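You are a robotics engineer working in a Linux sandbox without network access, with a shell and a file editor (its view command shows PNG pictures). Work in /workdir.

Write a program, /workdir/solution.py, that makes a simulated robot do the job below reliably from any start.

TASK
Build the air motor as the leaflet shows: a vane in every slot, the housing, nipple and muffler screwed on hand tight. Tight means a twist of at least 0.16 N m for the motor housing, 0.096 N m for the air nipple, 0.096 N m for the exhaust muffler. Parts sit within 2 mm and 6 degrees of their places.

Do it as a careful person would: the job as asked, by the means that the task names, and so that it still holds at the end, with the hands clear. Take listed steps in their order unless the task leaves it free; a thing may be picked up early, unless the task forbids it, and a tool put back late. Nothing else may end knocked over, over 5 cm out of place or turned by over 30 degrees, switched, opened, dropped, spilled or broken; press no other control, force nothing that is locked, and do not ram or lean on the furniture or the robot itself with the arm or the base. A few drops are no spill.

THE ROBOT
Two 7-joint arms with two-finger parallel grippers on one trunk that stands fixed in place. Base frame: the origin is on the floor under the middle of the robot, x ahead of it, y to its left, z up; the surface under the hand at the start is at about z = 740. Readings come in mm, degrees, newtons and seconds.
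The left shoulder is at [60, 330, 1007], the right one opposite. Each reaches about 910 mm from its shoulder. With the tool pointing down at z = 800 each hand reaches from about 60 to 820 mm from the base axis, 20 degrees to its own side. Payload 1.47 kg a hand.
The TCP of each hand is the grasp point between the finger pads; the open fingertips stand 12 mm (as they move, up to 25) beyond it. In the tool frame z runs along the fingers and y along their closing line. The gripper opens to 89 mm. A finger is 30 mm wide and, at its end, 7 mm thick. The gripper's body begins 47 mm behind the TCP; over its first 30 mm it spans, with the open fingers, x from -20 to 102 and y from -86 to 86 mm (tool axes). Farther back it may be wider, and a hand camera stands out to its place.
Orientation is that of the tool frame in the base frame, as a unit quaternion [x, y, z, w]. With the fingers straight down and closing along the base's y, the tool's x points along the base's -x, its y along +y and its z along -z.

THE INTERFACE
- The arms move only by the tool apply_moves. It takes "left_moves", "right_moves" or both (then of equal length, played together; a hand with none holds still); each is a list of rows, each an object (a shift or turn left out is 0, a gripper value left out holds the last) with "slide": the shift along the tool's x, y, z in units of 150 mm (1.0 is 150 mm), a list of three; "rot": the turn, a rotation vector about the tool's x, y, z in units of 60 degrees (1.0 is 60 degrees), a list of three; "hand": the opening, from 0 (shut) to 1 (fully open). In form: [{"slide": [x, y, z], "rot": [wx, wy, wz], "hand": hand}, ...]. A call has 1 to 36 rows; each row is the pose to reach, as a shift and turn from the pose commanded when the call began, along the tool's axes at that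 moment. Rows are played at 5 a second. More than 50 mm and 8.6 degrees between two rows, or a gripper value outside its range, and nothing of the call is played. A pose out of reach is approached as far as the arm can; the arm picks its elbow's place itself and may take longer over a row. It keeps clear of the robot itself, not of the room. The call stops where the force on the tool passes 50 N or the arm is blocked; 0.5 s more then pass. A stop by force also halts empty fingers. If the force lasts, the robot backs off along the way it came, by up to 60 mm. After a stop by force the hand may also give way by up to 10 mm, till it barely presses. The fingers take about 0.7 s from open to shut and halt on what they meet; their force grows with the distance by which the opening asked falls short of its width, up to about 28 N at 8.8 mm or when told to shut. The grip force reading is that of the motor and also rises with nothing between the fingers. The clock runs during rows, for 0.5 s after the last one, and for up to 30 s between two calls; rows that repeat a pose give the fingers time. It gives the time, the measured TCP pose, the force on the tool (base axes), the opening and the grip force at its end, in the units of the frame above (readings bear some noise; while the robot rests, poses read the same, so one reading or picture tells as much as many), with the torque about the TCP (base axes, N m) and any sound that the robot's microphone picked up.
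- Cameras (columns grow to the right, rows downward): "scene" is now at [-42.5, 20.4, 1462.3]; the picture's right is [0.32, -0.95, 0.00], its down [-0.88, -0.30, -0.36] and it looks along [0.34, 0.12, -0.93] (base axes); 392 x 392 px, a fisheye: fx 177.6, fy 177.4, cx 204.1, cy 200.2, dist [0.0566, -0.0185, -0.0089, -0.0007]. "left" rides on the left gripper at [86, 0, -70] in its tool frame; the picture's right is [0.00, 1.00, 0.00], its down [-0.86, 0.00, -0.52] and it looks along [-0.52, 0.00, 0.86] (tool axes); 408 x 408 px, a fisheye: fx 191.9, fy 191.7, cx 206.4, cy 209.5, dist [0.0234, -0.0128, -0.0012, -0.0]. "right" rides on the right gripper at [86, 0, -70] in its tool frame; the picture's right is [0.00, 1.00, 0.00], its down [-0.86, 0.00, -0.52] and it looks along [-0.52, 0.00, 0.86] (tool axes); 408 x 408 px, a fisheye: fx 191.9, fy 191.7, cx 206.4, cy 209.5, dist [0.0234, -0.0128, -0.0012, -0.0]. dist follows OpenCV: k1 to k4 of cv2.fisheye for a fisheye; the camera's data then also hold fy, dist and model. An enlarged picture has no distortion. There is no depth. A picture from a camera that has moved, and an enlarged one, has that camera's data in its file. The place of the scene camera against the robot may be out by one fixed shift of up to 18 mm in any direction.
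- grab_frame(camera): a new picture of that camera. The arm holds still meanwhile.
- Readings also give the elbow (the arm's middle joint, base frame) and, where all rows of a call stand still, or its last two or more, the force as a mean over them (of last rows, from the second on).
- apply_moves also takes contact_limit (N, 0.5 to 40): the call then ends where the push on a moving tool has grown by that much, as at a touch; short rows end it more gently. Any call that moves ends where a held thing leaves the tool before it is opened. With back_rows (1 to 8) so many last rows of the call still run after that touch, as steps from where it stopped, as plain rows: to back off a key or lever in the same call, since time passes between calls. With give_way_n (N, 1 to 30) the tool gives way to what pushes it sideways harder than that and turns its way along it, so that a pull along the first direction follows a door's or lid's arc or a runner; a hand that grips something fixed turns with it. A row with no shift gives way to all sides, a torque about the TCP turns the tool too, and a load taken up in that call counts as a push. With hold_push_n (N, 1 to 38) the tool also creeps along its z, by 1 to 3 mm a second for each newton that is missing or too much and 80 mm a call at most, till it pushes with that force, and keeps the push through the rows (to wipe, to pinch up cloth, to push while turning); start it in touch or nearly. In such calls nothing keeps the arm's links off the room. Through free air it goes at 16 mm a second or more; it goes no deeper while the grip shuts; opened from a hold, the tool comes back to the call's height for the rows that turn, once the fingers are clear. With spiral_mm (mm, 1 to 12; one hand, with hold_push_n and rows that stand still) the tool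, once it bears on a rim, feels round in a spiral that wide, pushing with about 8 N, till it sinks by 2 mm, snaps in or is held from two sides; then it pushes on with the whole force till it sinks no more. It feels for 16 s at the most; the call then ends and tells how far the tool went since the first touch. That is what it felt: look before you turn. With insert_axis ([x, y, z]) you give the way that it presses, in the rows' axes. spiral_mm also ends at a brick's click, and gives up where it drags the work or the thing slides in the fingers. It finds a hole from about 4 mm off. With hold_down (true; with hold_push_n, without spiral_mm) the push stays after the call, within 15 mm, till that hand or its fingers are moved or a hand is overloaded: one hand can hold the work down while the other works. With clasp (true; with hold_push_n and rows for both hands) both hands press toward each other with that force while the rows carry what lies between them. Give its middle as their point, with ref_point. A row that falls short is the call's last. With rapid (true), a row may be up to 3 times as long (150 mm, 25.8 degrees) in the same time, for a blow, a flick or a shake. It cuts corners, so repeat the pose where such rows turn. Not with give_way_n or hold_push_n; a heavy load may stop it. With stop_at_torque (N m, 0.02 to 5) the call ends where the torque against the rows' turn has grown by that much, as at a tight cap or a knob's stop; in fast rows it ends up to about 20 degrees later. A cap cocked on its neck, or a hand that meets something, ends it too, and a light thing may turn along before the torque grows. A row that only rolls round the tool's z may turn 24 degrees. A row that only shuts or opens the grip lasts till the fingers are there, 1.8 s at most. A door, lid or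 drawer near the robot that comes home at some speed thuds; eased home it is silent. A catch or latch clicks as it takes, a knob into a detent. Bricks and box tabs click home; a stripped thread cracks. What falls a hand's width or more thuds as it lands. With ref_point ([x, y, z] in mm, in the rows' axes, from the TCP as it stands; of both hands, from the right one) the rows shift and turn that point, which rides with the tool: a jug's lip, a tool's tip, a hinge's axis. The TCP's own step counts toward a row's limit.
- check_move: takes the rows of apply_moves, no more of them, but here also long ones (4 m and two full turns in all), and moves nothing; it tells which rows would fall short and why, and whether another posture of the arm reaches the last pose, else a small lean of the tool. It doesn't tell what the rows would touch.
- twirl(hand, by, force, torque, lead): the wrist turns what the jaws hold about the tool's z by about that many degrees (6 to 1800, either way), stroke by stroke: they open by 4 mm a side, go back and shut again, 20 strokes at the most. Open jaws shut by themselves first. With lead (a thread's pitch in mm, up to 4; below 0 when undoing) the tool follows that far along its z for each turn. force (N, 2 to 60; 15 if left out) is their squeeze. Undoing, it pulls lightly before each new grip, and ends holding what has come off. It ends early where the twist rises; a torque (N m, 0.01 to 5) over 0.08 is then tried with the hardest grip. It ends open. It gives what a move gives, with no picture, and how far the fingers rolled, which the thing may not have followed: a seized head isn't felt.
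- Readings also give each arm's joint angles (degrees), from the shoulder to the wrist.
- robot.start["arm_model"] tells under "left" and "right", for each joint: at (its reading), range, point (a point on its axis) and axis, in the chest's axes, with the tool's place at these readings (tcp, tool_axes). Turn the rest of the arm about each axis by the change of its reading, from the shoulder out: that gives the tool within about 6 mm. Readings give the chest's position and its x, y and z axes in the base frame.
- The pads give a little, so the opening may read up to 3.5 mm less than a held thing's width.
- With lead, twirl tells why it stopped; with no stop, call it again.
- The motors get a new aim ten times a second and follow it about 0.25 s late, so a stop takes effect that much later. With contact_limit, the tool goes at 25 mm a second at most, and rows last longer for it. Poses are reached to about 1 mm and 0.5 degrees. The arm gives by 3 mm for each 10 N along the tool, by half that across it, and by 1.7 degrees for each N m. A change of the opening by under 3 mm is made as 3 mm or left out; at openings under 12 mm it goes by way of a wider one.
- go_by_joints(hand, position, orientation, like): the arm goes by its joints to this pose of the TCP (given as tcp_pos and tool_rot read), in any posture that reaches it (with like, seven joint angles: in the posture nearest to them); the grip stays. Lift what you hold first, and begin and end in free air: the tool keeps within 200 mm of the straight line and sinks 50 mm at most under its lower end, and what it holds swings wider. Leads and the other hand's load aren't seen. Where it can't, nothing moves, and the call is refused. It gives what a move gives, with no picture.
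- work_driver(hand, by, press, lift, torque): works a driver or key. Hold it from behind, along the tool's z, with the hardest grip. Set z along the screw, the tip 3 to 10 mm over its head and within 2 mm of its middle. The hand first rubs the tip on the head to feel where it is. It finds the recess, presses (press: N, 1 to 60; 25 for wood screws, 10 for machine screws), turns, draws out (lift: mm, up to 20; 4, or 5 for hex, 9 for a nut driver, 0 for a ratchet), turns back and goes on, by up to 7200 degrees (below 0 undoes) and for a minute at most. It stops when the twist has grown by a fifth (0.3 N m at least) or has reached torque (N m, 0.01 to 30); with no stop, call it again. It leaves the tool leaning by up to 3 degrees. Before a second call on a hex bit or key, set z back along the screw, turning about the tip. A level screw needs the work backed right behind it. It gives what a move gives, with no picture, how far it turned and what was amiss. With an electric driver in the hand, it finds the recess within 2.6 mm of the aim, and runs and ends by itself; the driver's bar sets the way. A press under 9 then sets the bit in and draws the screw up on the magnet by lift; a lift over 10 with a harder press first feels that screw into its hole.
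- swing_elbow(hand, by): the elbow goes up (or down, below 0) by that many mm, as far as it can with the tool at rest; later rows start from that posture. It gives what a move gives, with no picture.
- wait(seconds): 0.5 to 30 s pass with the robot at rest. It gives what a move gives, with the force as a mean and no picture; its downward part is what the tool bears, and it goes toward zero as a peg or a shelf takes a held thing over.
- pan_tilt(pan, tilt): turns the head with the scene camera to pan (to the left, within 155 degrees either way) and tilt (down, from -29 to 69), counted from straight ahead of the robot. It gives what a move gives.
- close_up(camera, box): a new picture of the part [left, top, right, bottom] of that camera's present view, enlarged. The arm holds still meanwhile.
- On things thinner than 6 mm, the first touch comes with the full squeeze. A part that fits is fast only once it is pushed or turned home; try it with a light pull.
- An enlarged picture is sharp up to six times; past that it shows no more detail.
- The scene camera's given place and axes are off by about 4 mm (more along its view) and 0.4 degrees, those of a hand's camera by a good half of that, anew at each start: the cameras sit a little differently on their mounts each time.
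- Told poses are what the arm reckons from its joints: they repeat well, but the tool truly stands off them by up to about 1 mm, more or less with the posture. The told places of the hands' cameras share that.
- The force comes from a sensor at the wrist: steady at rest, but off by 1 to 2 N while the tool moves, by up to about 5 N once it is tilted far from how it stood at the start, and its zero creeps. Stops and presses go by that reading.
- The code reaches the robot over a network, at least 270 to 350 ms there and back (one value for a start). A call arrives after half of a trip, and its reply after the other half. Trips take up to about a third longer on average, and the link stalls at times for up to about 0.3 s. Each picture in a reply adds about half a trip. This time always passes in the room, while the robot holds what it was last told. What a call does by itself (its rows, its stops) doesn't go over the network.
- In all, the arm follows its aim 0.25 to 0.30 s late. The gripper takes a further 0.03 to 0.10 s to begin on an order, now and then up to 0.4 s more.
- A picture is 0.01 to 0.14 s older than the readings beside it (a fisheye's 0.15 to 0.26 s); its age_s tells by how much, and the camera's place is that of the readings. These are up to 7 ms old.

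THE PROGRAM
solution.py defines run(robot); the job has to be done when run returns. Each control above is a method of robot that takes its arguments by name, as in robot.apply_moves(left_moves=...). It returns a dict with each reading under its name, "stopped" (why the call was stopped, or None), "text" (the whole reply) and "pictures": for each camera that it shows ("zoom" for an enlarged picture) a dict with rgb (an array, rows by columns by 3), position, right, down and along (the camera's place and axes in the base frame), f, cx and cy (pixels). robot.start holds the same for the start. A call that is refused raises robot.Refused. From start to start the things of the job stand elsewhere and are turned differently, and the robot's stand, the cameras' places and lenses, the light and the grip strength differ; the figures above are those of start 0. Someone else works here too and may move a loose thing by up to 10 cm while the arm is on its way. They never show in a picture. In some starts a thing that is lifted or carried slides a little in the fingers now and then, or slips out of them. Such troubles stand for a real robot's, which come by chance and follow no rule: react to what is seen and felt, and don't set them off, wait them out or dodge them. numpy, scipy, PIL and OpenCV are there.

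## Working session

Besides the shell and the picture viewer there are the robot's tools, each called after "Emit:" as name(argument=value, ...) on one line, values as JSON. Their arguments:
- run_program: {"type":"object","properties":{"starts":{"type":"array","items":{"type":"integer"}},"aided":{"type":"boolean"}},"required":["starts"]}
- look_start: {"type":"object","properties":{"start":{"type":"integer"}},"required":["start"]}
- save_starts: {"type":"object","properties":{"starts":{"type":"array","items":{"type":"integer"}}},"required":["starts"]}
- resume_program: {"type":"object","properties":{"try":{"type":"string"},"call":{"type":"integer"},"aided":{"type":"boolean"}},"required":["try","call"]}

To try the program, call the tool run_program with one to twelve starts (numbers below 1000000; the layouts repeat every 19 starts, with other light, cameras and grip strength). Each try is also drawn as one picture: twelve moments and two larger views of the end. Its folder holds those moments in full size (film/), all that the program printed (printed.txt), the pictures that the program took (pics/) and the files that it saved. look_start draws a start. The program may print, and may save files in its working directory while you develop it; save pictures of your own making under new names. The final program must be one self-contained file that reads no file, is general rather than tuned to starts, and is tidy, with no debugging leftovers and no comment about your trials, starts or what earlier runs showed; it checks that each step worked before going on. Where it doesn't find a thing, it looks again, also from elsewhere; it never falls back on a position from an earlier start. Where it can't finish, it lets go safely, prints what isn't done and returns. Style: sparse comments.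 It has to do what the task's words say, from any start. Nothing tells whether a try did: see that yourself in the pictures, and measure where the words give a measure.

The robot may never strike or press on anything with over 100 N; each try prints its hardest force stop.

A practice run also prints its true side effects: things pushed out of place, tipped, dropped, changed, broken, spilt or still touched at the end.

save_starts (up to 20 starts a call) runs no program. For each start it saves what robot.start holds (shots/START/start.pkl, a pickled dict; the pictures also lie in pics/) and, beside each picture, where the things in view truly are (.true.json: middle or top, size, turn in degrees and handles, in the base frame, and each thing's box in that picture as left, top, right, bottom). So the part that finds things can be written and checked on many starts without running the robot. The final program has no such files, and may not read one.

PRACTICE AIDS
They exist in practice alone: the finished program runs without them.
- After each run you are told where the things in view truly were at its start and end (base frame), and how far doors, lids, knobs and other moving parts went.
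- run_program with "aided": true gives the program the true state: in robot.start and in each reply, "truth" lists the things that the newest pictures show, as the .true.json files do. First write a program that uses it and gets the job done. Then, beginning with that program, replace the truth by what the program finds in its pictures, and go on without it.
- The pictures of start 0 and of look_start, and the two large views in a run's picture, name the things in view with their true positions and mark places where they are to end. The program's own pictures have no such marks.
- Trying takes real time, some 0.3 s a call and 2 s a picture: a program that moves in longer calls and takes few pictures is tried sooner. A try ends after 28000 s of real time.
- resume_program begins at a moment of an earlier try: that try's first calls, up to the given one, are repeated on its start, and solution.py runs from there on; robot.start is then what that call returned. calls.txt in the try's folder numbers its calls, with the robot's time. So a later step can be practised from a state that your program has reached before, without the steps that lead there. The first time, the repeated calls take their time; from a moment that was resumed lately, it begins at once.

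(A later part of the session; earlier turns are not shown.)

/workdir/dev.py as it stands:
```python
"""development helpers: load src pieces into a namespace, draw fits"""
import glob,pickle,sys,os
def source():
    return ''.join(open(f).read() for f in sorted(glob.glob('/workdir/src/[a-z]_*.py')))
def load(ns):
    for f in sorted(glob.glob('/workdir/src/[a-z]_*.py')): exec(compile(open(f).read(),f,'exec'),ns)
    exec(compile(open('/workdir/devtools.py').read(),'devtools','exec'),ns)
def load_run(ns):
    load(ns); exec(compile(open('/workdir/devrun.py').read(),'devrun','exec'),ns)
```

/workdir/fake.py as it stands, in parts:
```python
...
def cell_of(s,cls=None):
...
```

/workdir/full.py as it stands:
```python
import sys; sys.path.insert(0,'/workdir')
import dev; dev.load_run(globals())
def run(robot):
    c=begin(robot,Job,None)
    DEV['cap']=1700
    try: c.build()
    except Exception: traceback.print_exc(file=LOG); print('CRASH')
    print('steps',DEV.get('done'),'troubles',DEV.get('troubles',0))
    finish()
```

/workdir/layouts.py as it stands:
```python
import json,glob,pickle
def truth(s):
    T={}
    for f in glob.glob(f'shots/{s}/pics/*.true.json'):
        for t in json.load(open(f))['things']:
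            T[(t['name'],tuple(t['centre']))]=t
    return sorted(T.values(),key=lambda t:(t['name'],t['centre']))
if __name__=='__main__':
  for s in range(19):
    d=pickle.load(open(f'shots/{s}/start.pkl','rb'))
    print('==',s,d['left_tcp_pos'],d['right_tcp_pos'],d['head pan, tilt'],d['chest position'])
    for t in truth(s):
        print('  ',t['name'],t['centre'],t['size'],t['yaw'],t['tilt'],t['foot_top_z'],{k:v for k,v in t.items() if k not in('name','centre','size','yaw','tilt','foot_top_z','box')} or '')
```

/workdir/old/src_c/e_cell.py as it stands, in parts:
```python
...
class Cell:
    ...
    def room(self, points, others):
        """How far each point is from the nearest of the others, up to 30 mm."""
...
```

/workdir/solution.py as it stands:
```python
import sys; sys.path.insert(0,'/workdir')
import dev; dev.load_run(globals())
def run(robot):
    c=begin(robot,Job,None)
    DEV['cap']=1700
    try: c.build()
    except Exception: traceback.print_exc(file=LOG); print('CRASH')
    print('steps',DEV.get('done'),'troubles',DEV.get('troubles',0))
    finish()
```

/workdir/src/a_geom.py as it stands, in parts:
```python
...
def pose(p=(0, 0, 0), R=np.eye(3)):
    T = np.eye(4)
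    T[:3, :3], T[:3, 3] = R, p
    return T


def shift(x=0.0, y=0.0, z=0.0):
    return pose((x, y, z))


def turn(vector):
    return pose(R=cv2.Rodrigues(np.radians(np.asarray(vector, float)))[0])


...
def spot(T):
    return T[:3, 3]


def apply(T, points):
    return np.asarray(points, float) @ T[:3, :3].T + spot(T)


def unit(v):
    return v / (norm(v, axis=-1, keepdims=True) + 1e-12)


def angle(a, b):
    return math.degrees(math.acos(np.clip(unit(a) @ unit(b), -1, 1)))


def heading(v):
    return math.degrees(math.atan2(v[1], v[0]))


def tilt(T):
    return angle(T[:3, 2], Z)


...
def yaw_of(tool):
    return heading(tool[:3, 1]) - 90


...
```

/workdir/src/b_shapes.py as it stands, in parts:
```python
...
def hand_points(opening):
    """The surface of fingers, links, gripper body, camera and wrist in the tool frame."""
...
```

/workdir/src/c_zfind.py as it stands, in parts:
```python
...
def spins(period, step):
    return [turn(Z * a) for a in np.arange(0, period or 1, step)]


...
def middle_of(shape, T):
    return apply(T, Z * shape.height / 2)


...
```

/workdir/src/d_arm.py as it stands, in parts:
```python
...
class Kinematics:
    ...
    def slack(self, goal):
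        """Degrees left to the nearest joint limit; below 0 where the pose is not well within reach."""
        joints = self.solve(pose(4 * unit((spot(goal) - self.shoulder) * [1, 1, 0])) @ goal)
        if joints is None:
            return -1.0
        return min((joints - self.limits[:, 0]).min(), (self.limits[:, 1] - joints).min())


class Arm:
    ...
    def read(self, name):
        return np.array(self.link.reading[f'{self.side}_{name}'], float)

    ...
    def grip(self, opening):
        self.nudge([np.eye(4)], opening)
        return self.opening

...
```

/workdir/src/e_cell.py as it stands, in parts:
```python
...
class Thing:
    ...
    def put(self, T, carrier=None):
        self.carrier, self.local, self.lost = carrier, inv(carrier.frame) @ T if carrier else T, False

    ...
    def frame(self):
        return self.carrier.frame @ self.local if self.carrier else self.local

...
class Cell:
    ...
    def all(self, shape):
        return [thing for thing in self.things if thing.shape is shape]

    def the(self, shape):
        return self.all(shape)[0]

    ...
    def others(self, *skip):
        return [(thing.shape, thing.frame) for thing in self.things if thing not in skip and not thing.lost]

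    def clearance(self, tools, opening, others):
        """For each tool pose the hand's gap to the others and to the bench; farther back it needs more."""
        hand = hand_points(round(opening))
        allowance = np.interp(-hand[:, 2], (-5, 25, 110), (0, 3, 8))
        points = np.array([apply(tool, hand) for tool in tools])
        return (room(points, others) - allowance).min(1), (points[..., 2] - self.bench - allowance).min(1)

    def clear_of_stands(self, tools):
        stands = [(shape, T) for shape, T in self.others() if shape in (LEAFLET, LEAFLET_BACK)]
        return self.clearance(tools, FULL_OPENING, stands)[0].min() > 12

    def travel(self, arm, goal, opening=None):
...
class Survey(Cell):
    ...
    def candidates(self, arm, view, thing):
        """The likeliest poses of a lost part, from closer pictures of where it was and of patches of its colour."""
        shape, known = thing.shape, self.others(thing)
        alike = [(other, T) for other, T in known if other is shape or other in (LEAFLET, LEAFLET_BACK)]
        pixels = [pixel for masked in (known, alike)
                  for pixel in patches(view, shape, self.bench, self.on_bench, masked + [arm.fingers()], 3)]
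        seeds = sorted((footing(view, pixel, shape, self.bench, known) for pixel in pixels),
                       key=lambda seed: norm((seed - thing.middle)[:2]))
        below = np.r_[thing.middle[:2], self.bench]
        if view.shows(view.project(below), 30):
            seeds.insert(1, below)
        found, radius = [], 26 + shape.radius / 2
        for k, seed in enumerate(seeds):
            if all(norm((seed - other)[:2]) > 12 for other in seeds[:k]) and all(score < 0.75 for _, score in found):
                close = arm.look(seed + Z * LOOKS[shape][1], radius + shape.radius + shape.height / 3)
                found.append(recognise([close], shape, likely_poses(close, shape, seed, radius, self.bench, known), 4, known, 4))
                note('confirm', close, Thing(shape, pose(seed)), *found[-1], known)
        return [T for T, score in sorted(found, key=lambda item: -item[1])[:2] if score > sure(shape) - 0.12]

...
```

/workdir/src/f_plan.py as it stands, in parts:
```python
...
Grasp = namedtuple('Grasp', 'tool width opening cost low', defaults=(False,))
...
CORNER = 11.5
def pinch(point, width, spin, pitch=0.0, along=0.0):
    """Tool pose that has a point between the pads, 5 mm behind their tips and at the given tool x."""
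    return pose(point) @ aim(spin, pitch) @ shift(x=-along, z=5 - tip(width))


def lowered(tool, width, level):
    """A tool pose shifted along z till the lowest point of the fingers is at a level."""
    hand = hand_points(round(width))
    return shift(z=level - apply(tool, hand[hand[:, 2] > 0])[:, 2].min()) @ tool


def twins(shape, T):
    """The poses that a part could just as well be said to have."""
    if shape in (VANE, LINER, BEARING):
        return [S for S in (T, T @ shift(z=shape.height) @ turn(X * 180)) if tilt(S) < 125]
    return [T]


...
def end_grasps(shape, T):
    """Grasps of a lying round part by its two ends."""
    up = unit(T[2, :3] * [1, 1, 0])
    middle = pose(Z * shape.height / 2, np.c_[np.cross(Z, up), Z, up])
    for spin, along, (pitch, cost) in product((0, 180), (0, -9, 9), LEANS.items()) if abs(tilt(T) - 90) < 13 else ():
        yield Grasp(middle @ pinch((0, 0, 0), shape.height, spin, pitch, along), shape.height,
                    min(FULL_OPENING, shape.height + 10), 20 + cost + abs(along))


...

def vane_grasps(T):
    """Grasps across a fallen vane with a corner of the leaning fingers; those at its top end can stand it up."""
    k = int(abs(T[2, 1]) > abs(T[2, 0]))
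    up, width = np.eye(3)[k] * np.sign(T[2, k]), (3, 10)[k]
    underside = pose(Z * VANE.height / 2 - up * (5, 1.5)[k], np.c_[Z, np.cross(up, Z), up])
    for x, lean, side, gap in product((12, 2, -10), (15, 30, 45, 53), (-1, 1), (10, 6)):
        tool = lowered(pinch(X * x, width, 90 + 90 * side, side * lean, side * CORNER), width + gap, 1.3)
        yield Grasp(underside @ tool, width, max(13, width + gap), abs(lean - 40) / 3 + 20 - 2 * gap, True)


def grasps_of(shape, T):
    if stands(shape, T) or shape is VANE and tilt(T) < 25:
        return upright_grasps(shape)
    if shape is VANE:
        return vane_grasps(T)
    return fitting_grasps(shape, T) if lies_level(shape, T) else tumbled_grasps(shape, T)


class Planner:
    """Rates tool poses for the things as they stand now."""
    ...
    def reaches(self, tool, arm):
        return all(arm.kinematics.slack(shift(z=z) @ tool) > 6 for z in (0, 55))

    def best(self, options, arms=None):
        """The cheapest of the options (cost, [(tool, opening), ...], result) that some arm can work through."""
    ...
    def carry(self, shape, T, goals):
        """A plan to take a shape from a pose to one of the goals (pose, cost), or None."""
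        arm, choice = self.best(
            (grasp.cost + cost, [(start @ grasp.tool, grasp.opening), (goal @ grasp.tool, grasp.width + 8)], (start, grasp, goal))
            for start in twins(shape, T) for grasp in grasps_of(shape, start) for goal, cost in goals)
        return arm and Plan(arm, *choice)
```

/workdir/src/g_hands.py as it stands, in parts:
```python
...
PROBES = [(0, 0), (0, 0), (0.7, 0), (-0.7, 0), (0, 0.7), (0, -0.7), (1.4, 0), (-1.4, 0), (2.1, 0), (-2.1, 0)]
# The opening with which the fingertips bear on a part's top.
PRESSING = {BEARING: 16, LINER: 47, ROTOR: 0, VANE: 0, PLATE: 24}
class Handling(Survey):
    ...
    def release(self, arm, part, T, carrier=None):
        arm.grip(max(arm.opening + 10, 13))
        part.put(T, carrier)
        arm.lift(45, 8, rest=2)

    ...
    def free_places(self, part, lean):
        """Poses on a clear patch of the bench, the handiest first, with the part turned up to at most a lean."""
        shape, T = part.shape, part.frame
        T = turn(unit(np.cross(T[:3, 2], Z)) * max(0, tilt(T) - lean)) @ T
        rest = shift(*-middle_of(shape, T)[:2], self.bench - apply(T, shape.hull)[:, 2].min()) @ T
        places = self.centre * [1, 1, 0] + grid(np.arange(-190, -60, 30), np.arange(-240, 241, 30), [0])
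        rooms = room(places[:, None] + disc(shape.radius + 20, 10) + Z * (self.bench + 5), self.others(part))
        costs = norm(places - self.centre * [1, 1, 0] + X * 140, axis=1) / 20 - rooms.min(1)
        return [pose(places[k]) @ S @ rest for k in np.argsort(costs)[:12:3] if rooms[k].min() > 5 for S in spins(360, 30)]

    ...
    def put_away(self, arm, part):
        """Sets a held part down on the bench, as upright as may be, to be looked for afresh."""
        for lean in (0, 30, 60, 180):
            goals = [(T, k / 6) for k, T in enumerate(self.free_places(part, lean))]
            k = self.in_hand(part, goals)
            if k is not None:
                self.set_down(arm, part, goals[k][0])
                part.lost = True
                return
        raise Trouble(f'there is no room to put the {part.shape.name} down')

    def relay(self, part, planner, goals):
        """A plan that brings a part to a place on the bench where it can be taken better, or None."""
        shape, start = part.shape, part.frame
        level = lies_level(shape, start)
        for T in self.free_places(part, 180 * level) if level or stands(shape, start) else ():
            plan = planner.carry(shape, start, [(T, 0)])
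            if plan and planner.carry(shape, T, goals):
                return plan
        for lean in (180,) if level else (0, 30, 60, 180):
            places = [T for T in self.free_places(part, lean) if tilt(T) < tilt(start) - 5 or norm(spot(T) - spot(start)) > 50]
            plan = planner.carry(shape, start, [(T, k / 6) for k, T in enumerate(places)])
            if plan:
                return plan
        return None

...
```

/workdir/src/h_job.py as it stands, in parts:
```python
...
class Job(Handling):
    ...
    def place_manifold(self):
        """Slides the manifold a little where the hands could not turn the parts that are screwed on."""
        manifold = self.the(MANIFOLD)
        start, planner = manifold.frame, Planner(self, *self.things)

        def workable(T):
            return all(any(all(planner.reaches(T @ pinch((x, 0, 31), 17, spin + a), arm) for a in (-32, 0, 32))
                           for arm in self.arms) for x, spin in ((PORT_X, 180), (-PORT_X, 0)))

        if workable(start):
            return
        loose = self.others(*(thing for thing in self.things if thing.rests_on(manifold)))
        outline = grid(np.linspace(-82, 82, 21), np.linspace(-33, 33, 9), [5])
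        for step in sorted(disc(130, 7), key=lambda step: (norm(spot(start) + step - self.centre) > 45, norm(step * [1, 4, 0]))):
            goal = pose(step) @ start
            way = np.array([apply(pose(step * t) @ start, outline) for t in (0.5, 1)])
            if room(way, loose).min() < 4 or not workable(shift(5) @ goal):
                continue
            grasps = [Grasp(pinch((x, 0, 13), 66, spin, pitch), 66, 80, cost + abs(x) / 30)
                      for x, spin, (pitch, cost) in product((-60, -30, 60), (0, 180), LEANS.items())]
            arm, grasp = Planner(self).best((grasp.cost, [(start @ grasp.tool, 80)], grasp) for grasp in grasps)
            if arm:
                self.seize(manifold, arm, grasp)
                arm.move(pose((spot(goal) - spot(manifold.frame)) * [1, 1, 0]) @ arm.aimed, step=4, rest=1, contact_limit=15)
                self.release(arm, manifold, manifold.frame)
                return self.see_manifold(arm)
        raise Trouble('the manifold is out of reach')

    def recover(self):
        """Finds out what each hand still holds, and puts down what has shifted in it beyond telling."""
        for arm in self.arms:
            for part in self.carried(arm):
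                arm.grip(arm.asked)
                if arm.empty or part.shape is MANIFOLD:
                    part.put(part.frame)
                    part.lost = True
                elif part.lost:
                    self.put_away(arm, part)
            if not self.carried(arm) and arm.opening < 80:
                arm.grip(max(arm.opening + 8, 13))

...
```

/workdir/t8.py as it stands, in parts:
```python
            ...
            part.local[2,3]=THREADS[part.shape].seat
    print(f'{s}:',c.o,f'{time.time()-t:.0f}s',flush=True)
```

```bash
cd /workdir && python3 - <<'E'
p='src/f_plan.py'; s=open(p).read()
s=s.replace("min(FULL_OPENING, shape.height + 10), 20","shape.height + 7, 20")
s=s.replace("(goal @ grasp.tool, grasp.width + 8)]","(goal @ grasp.tool, grasp.width + 7)]")
open(p,'w').write(s)
p='src/g_hands.py'; s=open(p).read()
s=s.replace("arm.grip(max(arm.opening + 10, 13))","arm.grip(max(arm.opening + 8, 13))")
open(p,'w').write(s)
p='src/h_job.py'; s=open(p).read()
s=s.replace('''        """Slides the manifold a little where the hands could not turn the parts that are screwed on."""''','''        """Slides the manifold a little where it is too far off for the hands, or too near a leaflet."""''')
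s=s.replace('''            return all(any(all(planner.reaches(T @ pinch((x, 0, 31), 17, spin + a), arm) for a in (-32, 0, 32))
                           for arm in self.arms) for x, spin in ((PORT_X, 180), (-PORT_X, 0)))''','''            return room(apply(T, [Z * 75]), self.stands(), 99)[0] > 72 and all(
                any(all(planner.reaches(T @ pinch((x, 0, 31), 17, spin + a), arm) for a in (-32, 0, 32)) for arm in self.arms)
                for x, spin in ((PORT_X, 180), (-PORT_X, 0)))''')
open(p,'w').write(s)
p='src/e_cell.py'; s=open(p).read()
s=s.replace('''    def clear_of_stands(self, tools):
        stands = [(shape, T) for shape, T in self.others() if shape in (LEAFLET, LEAFLET_BACK)]
        return self.clearance(tools, FULL_OPENING, stands)[0].min() > 12
''','''    def leaflets(self):
        return [(shape, T) for shape, T in self.others() if shape in (LEAFLET, LEAFLET_BACK)]

    def clear_of_stands(self, tools):
        return self.clearance(tools, FULL_OPENING, self.leaflets())[0].min() > 12
''')
s=s.replace("alike = [(other, T) for other, T in known if other is shape or other in (LEAFLET, LEAFLET_BACK)]","alike = [(other, T) for other, T in known if other is shape] + self.leaflets()")
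open(p,'w').write(s)
E
sed -i 's/self.stands()/self.leaflets()/' src/h_job.py
cat > t17.py <<'E'
"""offline: random resting poses of dropped parts; is there a plan?"""
from fake import *
import sys,time
rng=np.random.default_rng(int(sys.argv[1])); name=sys.argv[2]; shape=globals()[name]; lean=float(sys.argv[3])
for it in range(int(sys.argv[4])):
    s=rng.integers(19); c=cell_of(s,Job); M=c.the(MANIFOLD); part=c.all(shape)[rng.integers(len(c.all(shape)))]
    order=[LINER,ROTOR,VANE,PLATE,HOUSING,NIPPLE,MUFFLER]
    for sh,z in ((LINER,34),(ROTOR,26.6),(PLATE,70),(HOUSING,22.6)):
        if shape is not BEARING and order.index(sh)<order.index(shape): c.the(sh).put(M.frame@shift(z=z),M)
    a=part.middle; b=spot(M.frame)
    for _ in range(200):
        p=a+(b-a)*rng.random()+rng.normal(0,20,3); T=turn(Z*rng.uniform(0,360))@turn(X*lean)@turn(Z*(0 if shape is VANE else rng.uniform(0,360)))
        T=shift(*(p-middle_of(shape,T))[:2],740-apply(T,shape.hull)[:,2].min())@T
        for z in (0,15,16.5,22):
            S=shift(z=z)@T; o=c.others(part)
            if room(apply(S,shape.hull),o).min()>-0.1 and (z==0 or room(middle_of(shape,S)[None]*[1,1,0]+Z*(740+z-1),o)[0]<0): break
        else: continue
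        break
    part.put(S); t=time.time(); P=Planner(c,part)
    plan=c.relay(part,P,[(M.frame@shift(z=90)@R,0) for R in spins(360,60)])
    gap=room(apply(S,shape.hull)+Z*2,c.others(part)).min()
    print(s,name,(part.middle-b).round(),f'gap {gap:.0f}',(plan and (plan.arm.side,f'tilt {tilt(plan.goal):.0f}',f'lean {angle((plan.start@plan.grasp.tool)[:3,2],-Z):.0f}>{angle((plan.goal@plan.grasp.tool)[:3,2],-Z):.0f}',plan.grasp.width,round(plan.grasp.cost))),f'{time.time()-t:.0f}s',flush=True)
E
(python3 t8.py 3 4 13 6 | cut -c1-330; python3 t17.py 1 LINER 90 4;python3 t17.py 1 ROTOR 90 4; python3 t17.py 1 HOUSING 90 4; python3 t17.py 1 HOUSING 180 2;  python3 t17.py 1 PLATE 180 2 ) > /tmp/a.txt 2>&1 & python3 t17.py 2 VANE 90 30; wait; cat /tmp/a.txt
```

```text
15 VANE [-85.  85.   2.] gap 30 ('left', 'tilt 0', 'lean 53>37', 10, 4) 2s
18 VANE [-98. 169.  18.] gap 2 ('left', 'tilt 90', 'lean 15>15', 10, 16) 2s
14 VANE [-27.  73.  24.] gap 2 ('left', 'tilt 0', 'lean 53>37', 10, 4) 3s
7 VANE [-59. 196.   2.] gap 16 ('left', 'tilt 0', 'lean 53>37', 10, 4) 2s
9 VANE [-69. 109.   2.] gap 18 ('right', 'tilt 0', 'lean 30>60', 10, 3) 3s
9 VANE [-58. 108.   2.] gap 22 ('right', 'tilt 0', 'lean 30>60', 10, 3) 3s
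14 VANE [-124.  229.   18.] gap 2 ('left', 'tilt 90', 'lean 15>15', 10, 16) 2s
5 VANE [-16.  75.  24.] gap 2 ('left', 'tilt 0', 'lean 45>45', 10, 2) 2s
14 VANE [-75. 179.   2.] gap 8 None 1s
16 VANE [-130.  221.   18.] gap 2 None 1s
8 VANE [-42.  93.   2.] gap 6 ('left', 'tilt 0', 'lean 53>37', 10, 4) 1s
10 VANE [-27.  68.  24.] gap 2 ('left', 'tilt 0', 'lean 45>45', 10, 2) 3s
4 VANE [-124.  292.   18.] gap 2 ('left', 'tilt 0', 'lean 45>45', 10, 2) 3s
15 VANE [-19.  31.  24.] gap 0 None 1s
18 VANE [-51.  99.   2.] gap 14 ('left', 'tilt 0', 'lean 53>37', 10, 4) 2s
14 VANE [-48.  82.   2.] gap 4 ('left', 'tilt 0', 'lean 53>37', 10, 4) 1s
12 VANE [-57. 121.   2.] gap 23 ('left', 'tilt 0', 'lean 30>60', 10, 3) 2s
2 VANE [-50.  47.   2.] gap 9 None 0s
15 VANE [-100.  225.   18.] gap 0 None 1s
11 VANE [-33.  42.  24.] gap 2 ('left', 'tilt 0', 'lean 45>45', 10, 2) 1s
7 VANE [-78. 203.   2.] gap 7 None 1s
0 VANE [-52. 114.   2.] gap 20 ('left', 'tilt 0', 'lean 30>60', 10, 3) 2s
10 VANE [-22.  39.  24.] gap 2 None 1s
7 VANE [-62. 235.   2.] gap 12 ('left', 'tilt 0', 'lean 30>60', 10, 3) 2s
0 VANE [-71.  96.   2.] gap 20 ('left', 'tilt 0', 'lean 30>60', 10, 3) 2s
8 VANE [-75. 314.   2.] gap 6 None 0s
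14 VANE [ 7. 47. 24.] gap 2 None 1s
4 VANE [-52.  75.   2.] gap 2 ('left', 'tilt 0', 'lean 53>37', 10, 4) 1s
17 VANE [-113.  204.   18.] gap 2 ('left', 'tilt 0', 'lean 45>45', 10, 2) 2s
10 VANE [-17.  65.  24.] gap 2 ('left', 'tilt 0', 'lean 45>45', 10, 2) 2s
3:  SLIDE r[-28   0   0] bea r90>90/0 lin r-176>-90/0 rot r-239>-240/0 van l-180>-0/15 van l0>-60/15 van r0>60/15 van r0>-240/15 van r0>-180/0 van r-180>-120/0 end l61>-75/15 bea r45>45/0 hou r59>60/0 [r92] nip r-97>-37/0* => nip r-127>-30/37 [r54] muf r-199>-79/6 => muf r-259>30/37 [r54] 20s
4:  SLIDE l[-14   0   0] bea l90>90/0 lin l-17>-45/0 rot l-1>-0/0 van l0>30/0 van l0>-90/0 van l-180>90/0 van l-180>-30/15 van l-180>30/0* van l-180>-180/-15 => van r0>-30/0* end l64>75/0 bea r0>-0/0 hou r-64>-60/0 [r92] nip r-62>-30/37 [l54] muf l-186>15/37 [l54] 15s
13:  bea r-255>-255/0 lin l-46>-45/0 rot r-118>-120/0 van l-180>-240/0 van l-180>60/0 van l-180>-120/0 van l-180>-0/0 van l0>-60/0 van l0>-0/0* end l89>-75/0 bea r-255>-255/0 hou l40>45/0 [r70] nip l-252>-30/37 [l54] muf r-127>-127/6 => muf l53>15/37 [r54] 16s
6:  bea r90>90/0 lin l-142>-240/0 rot r18>15/0 van l-180>-135/0 van l-180>-255/0 van l-180>45/0 van l-180>-15/0 van l0>-75/0 van l0>-15/0* end l-35>75/0 bea r60>60/0 hou l-59>-60/0 [l92] nip l-182>-30/37 [l54] muf r-255>45/37 [r54] 14s
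8 LINER [-88.  33.  29.] gap 25 ('left', 'tilt 0', 'lean 60>30', 57.7, 6) 19s
9 LINER [-179.  -63.   29.] gap 30 ('right', 'tilt 0', 'lean 30>60', 57.7, 3) 16s
13 LINER [18. 63. 51.] gap 2 ('right', 'tilt 0', 'lean 60>30', 57.7, 18) 6s
10 LINER [-89. -31.  29.] gap 24 ('left', 'tilt 0', 'lean 30>60', 57.7, 3) 17s
8 ROTOR [-22. -79.  42.] gap 2 ('left', 'tilt 30', 'lean 0>60', 40, 0) 12s
9 ROTOR [-68.  35.  20.] gap 11 ('right', 'tilt 0', 'lean 60>30', 9.9, 66) 1s
1 ROTOR [-173.  -82.   20.] gap 30 ('right', 'tilt 0', 'lean 30>60', 9.9, 3) 7s
13 ROTOR [-114. -145.   20.] gap 30 ('right', 'tilt 0', 'lean 30>60', 9.9, 3) 8s
8 HOUSING [-89. -30.  32.] gap 16 ('left', 'tilt 0', 'lean 60>30', 64.7, 78) 1s
9 HOUSING [-135. -329.   32.] gap 30 ('right', 'tilt 0', 'lean 30>60', 64.7, 3) 6s
13 HOUSING [-79.  21.  32.] gap 6 ('left', 'tilt 30', 'lean 0>60', 64.7, 0) 8s
10 HOUSING [-139. -161.   32.] gap 3 ('left', 'tilt 0', 'lean 30>60', 64.7, 3) 6s
8 HOUSING [-89. -30.  34.] gap 24 ('right', 'tilt 180', 'lean 30>30', 64.7, 3) 11s
9 HOUSING [-135. -329.   34.] gap 30 ('right', 'tilt 180', 'lean 0>0', 64.7, 0) 11s
8 PLATE [ 10. 220.   7.] gap 30 ('left', 'tilt 180', 'lean 0>0', 57.6, 0) 6s
9 PLATE [-17.  67.  29.] gap 2 ('right', 'tilt 180', 'lean 0>0', 57.6, 12) 4s
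```

```bash
cd /workdir && python3 - <<'E'
p='src/f_plan.py'; s=open(p).read()
a=s.index("def vane_grasps"); b=s.index("def grasps_of")
s=s[:a]+'''def vane_grasps(T):
    """Grasps of a fallen vane with a corner of the leaning fingers: across it, which can stand it up, or by its ends."""
    k = int(abs(T[2, 1]) > abs(T[2, 0]))
    up, across = np.eye(3)[k] * np.sign(T[2, k]), (3, 10)[k]
    underside = pose(Z * VANE.height / 2 - up * (5, 1.5)[k], np.c_[Z, np.cross(up, Z), up])
    holds = [(x, 180, across, lean, abs(lean - 40) / 3) for x, lean in product((13, 2, -10), (15, 30, 45, 53))]
    holds += [(0, 90, VANE.height, lean, 30) for lean in (15, 30)]
    for (x, spin, width, lean, cost), side, gap in product(holds, (-1, 1), (10, 6)):
        tool = lowered(pinch(X * x, width, spin - 90 + 90 * side, side * lean, side * CORNER), width + gap, 1.3)
        yield Grasp(underside @ tool, width, max(13, width + gap), cost + 20 - 2 * gap, True)


'''+s[b:]
open(p,'w').write(s)
p='src/g_hands.py'; s=open(p).read()
s=s.replace("for lean in (0, 30, 60, 180):","for lean in RIGHTINGS:").replace("else (0, 30, 60, 180):","else RIGHTINGS:")
s=s.replace("# The opening with which","# The leans at which a fallen part may be put down, the best first.\nRIGHTINGS = (0, 30, 60, 75, 90, 180)\n# The opening with which")
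s=s.replace("if tilt(T) < tilt(start) - 5 or norm(spot(T) - spot(start)) > 50]","if tilt(T) < tilt(start) - 5 or norm(spot(T) - spot(start)) > 50]")
open(p,'w').write(s)
s=open('t17.py').read()
s=s.replace("    a=part.middle;","    c.things=[t for t in c.things if t is part or t.shape is not VANE or shape is not VANE]\n    a=part.middle;")
s=s.replace("    print(s,name,","    if plan and len(sys.argv)>5: continue\n    print(s,name,f'h{heading(S[:3,2]):.0f}',min(c.others(part),key=lambda o:room(apply(S,shape.hull)+Z*3,[o]).min())[0].name,")
open('t17.py','w').write(s)
E
(python3 t17.py 1 HOUSING 180 2;  python3 t17.py 1 PLATE 180 2;python3 t17.py 3 BEARING 0 15 q; python3 t17.py 3 NIPPLE 90 15 q ) > /tmp/a.txt 2>&1 & python3 t17.py 2 VANE 90 100 q; wait; cat /tmp/a.txt
```

```text
15 VANE h50 manifold [-19.  31.  24.] gap 0 None 0s
2 VANE h-98 manifold [-50.  47.   2.] gap 9 None 1s
10 VANE h40 manifold [-22.  39.  24.] gap 2 None 1s
9 VANE h34 manifold [ 4. 44. 24.] gap 2 None 0s
18 VANE h75 rack [-76. 144.   2.] gap 5 None 0s
4 VANE h98 manifold [-49.  29.   2.] gap 9 None 1s
12 VANE h-70 manifold [-45.  16.   2.] gap 1 None 1s
16 VANE h-123 manifold [-38.  83.   2.] gap -0 None 0s
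4 VANE h165 manifold [33. 31. 24.] gap 2 None 0s
12 VANE h34 manifold [-29.  24.  24.] gap 2 None 0s
14 VANE h-38 manifold [-57. -11.   2.] gap 6 None 1s
15 VANE h52 manifold [-51.  61.   2.] gap 3 None 0s
8 HOUSING h104 manifold [-89. -30.  34.] gap 24 ('right', 'tilt 180', 'lean 30>30', 64.7, 3) 11s
9 HOUSING h-120 manifold [-135. -329.   34.] gap 30 ('right', 'tilt 180', 'lean 0>0', 64.7, 0) 11s
8 PLATE h104 manifold [ 10. 220.   7.] gap 30 ('left', 'tilt 180', 'lean 0>0', 57.6, 0) 6s
9 PLATE h55 manifold [-17.  67.  29.] gap 2 ('right', 'tilt 180', 'lean 0>0', 57.6, 12) 4s
15 NIPPLE h66 rack [ -33. -315.    9.] gap 2 None 0s
12 NIPPLE h161 rack [ -30. -105.    9.] gap 2 None 0s
2 NIPPLE h-19 rack [ -28. -104.   10.] gap 5 None 0s
3 NIPPLE h-9 manifold [ 22. -95.   9.] gap 2 None 0s
```

```bash
cd /workdir && python3 - <<'E'
p='src/f_plan.py'; s=open(p).read()
a=s.index("    holds = [(x, 180"); b=s.index("def grasps_of")
s=s[:a]+'''    holds = [(x, 180, across, 0) for x in (13, 2, -10)] + [(0, 90, VANE.height, 30)]
    for (x, spin, width, cost), lean, side, gap in product(holds, (15, 30, 45, 60), (-1, 1), (10, 6)):
        tool = lowered(pinch(X * x, width, spin - 90 + 90 * side, side * lean, side * CORNER), width + gap, 1.3)
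        yield Grasp(underside @ tool, width, max(13, width + gap), cost + abs(lean - 40) / 3 + 20 - 2 * gap, True)


'''+s[b:]
open(p,'w').write(s)
p='src/g_hands.py'; s=open(p).read()
s=s.replace("T = turn(unit(np.cross(T[:3, 2], Z)) * max(0, tilt(T) - lean)) @ T","T = turn(Y * min(0, lean - tilt(T))) @ turn(Z * -heading(T[:3, 2])) @ T")
open(p,'w').write(s)
E
(python3 t17.py 1 HOUSING 178 2;  python3 t17.py 1 PLATE 178 2;python3 t17.py 4 BEARING 0 25 q; python3 t17.py 4 MUFFLER 96 25 q ) > /tmp/a.txt 2>&1 & python3 t17.py 2 VANE 90 100 q; wait; cat /tmp/a.txt
```

```text
15 VANE h50 manifold [-19.  31.  24.] gap 0 None 1s
2 VANE h-98 manifold [-50.  47.   2.] gap 9 None 1s
10 VANE h40 manifold [-22.  39.  24.] gap 2 None 1s
9 VANE h34 manifold [ 4. 44. 24.] gap 2 None 1s
18 VANE h75 rack [-76. 144.   2.] gap 5 None 1s
4 VANE h98 manifold [-49.  29.   2.] gap 9 None 1s
12 VANE h-70 manifold [-45.  16.   2.] gap 1 None 1s
4 VANE h165 manifold [33. 31. 24.] gap 2 None 1s
12 VANE h34 manifold [-29.  24.  24.] gap 2 None 1s
14 VANE h-38 manifold [-57. -11.   2.] gap 6 None 1s
15 VANE h52 manifold [-51.  61.   2.] gap 3 None 1s
8 HOUSING h104 manifold [-89. -30.  35.] gap 24 ('left', 'tilt 90', 'lean 30>58', 64.7, 64) 2s
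9 HOUSING h-120 manifold [-135. -329.   35.] gap 30 ('right', 'tilt 60', 'lean 60>58', 64.7, 36) 3s
8 PLATE h104 manifold [ 10. 220.   8.] gap 30 ('left', 'tilt 90', 'lean 30>58', 57.6, 14) 5s
9 PLATE h55 manifold [-17.  67.  30.] gap 2 ('left', 'tilt 75', 'lean 45>58', 57.6, 65) 2s
14 BEARING h0 manifold [ 49. -36.   4.] gap 3 None 0s
5 BEARING h0 manifold [  7. -42.  26.] gap 0 None 0s
2 BEARING h0 manifold [  9. -96.   4.] gap 1 None 0s
1 BEARING h0 rack [  14. -107.    4.] gap 1 None 0s
13 MUFFLER h101 manifold [ 44. -59.   9.] gap 2 None 0s
```

```bash
cd /workdir && cat > t16.py <<'E'
from fake import *
for s,h,p in ((2,-98,(-50,47,1.5)),(18,75,(-76,144,1.5)),(10,40,(-22,39,23.5))):
    c=cell_of(s,Job); M=c.the(MANIFOLD); v=c.all(VANE)[0]; c.things=[t for t in c.things if t is v or t.shape is not VANE]
    for sh,z in ((LINER,34),(ROTOR,26.6)): c.the(sh).put(M.frame@shift(z=z),M)
    v.put(pose(spot(M.frame)+p)@turn(Z*(h+90))@turn(X*90)@shift(z=-17.8)); P=Planner(c,v); o=[]
    for T in twins(VANE,v.frame):
      for g in vane_grasps(T):
        tool=T@g.tool
        gg,f=c.clearance([shift(z=z) @ tool for z in (0, 7, 25, 55, 85)],g.opening,P.others)
        hand=hand_points(round(g.opening)); r=room(apply(tool,hand),P.others)-np.interp(-hand[:, 2], (-5, 25, 110), (0, 3, 8))
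        o.append((round(min(gg.min(),f[0]),1),g.width,g.opening,round(yaw_of(tool)),round(np.degrees(np.arcsin(-tool[2,0]))),hand[r.argmin()].round(),[round(min(a.kinematics.slack(shift(z=z)@tool) for z in(0,55))) for a in c.arms]))
    print(s)
    for x in sorted(o,key=lambda x:-x[0])[:6]: print(x)
E
python3 t16.py
```

```text
2
(np.float64(0.4), 35.6, 45.6, -188, -60, array([  9., -23.,  23.]), [11, 28])
(np.float64(0.4), 35.6, 41.6, -188, -60, array([  9., -21.,  24.]), [11, 28])
(np.float64(-3.1), 35.6, 45.6, -8, -15, array([-21., -44., -47.]), [13, 31])
(np.float64(-3.1), 35.6, 41.6, -8, -15, array([-21., -44., -47.]), [13, 31])
(np.float64(-3.3), 10, 16, 82, -45, array([-10., -21.,   9.]), [50, -1])
(np.float64(-3.7), 35.6, 45.6, -188, -45, array([  9., -29.,  23.]), [39, 53])
18
(np.float64(1.3), 35.6, 45.6, -195, -15, array([-16.,  23.,   2.]), [58, -1])
(np.float64(1.3), 35.6, 41.6, -195, -15, array([-16.,  21.,   6.]), [58, -1])
(np.float64(1.3), 35.6, 45.6, -15, 15, array([ 16., -23.,   2.]), [1, -1])
(np.float64(1.3), 35.6, 41.6, -15, 15, array([ 16., -21.,   6.]), [1, -1])
(np.float64(1.3), 35.6, 45.6, -195, -30, array([-16.,  23.,   2.]), [45, 31])
(np.float64(1.3), 35.6, 41.6, -195, -30, array([-16.,  21.,   2.]), [45, 31])
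10
(np.float64(1.3), 35.6, 45.6, -230, -60, array([-16., -23.,  22.]), [23, -1])
(np.float64(1.2), 35.6, 41.6, -230, -60, array([15., 21., 24.]), [23, -1])
(np.float64(-1.9), 35.6, 45.6, -230, -45, array([16., 23., 23.]), [49, -1])
(np.float64(-1.9), 35.6, 45.6, -50, 45, array([-16., -23.,  23.]), [64, -1])
(np.float64(-2.5), 35.6, 45.6, -230, -30, array([16., 23., 18.]), [67, -1])
(np.float64(-2.5), 35.6, 45.6, -50, 30, array([-16., -23.,  18.]), [67, -1])
```

```bash
cd /workdir && python3 - <<'E'
p='src/f_plan.py'; s=open(p).read()
s=s.replace('''        arm, choice = self.best(
''','''        goals = [(goal, cost) for S, cost in goals for goal in twins(shape, S)]
        arm, choice = self.best(
''')
open(p,'w').write(s)
E
(python3 t17.py 5 VANE 90 100 q ) > /tmp/a.txt 2>&1 & python3 t17.py 2 VANE 90 100 q; wait; cat /tmp/a.txt
```

```text
15 VANE h50 manifold [-19.  31.  24.] gap 0 None 1s
2 VANE h-98 manifold [-50.  47.   2.] gap 9 None 1s
9 VANE h34 manifold [ 4. 44. 24.] gap 2 None 1s
4 VANE h98 manifold [-49.  29.   2.] gap 9 None 1s
12 VANE h-70 manifold [-45.  16.   2.] gap 1 None 1s
4 VANE h165 manifold [33. 31. 24.] gap 2 None 1s
12 VANE h34 manifold [-29.  24.  24.] gap 2 None 1s
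14 VANE h-38 manifold [-57. -11.   2.] gap 6 None 1s
15 VANE h52 manifold [-51.  61.   2.] gap 3 None 1s
16 VANE h171 manifold [-14.  39.  24.] gap 2 None 1s
7 VANE h-68 manifold [-49.   1.   2.] gap 5 None 1s
10 VANE h-84 manifold [-49.   1.   2.] gap 9 None 1s
15 VANE h-116 manifold [-51.  57.   2.] gap 6 None 1s
0 VANE h114 rack [-75. 254.   2.] gap 3 None 1s
12 VANE h170 manifold [-4. 94.  2.] gap 4 None 1s
14 VANE h96 rack [-80. 222.   2.] gap 3 None 1s
```

```bash
cd /workdir && sed -i "s/DEV\['cap'\]=1700/DEV['cap']=2600/" full.py && cp full.py solution.py && python3 lint.py | grep -v "undefined note"; cp -r src old/src_d
```

```text
undefined show in pick
undefined DEV in build
unused globals ['Job']
unused methods ['build']
unknown attrs []
long lines [1552] lines 1753
```

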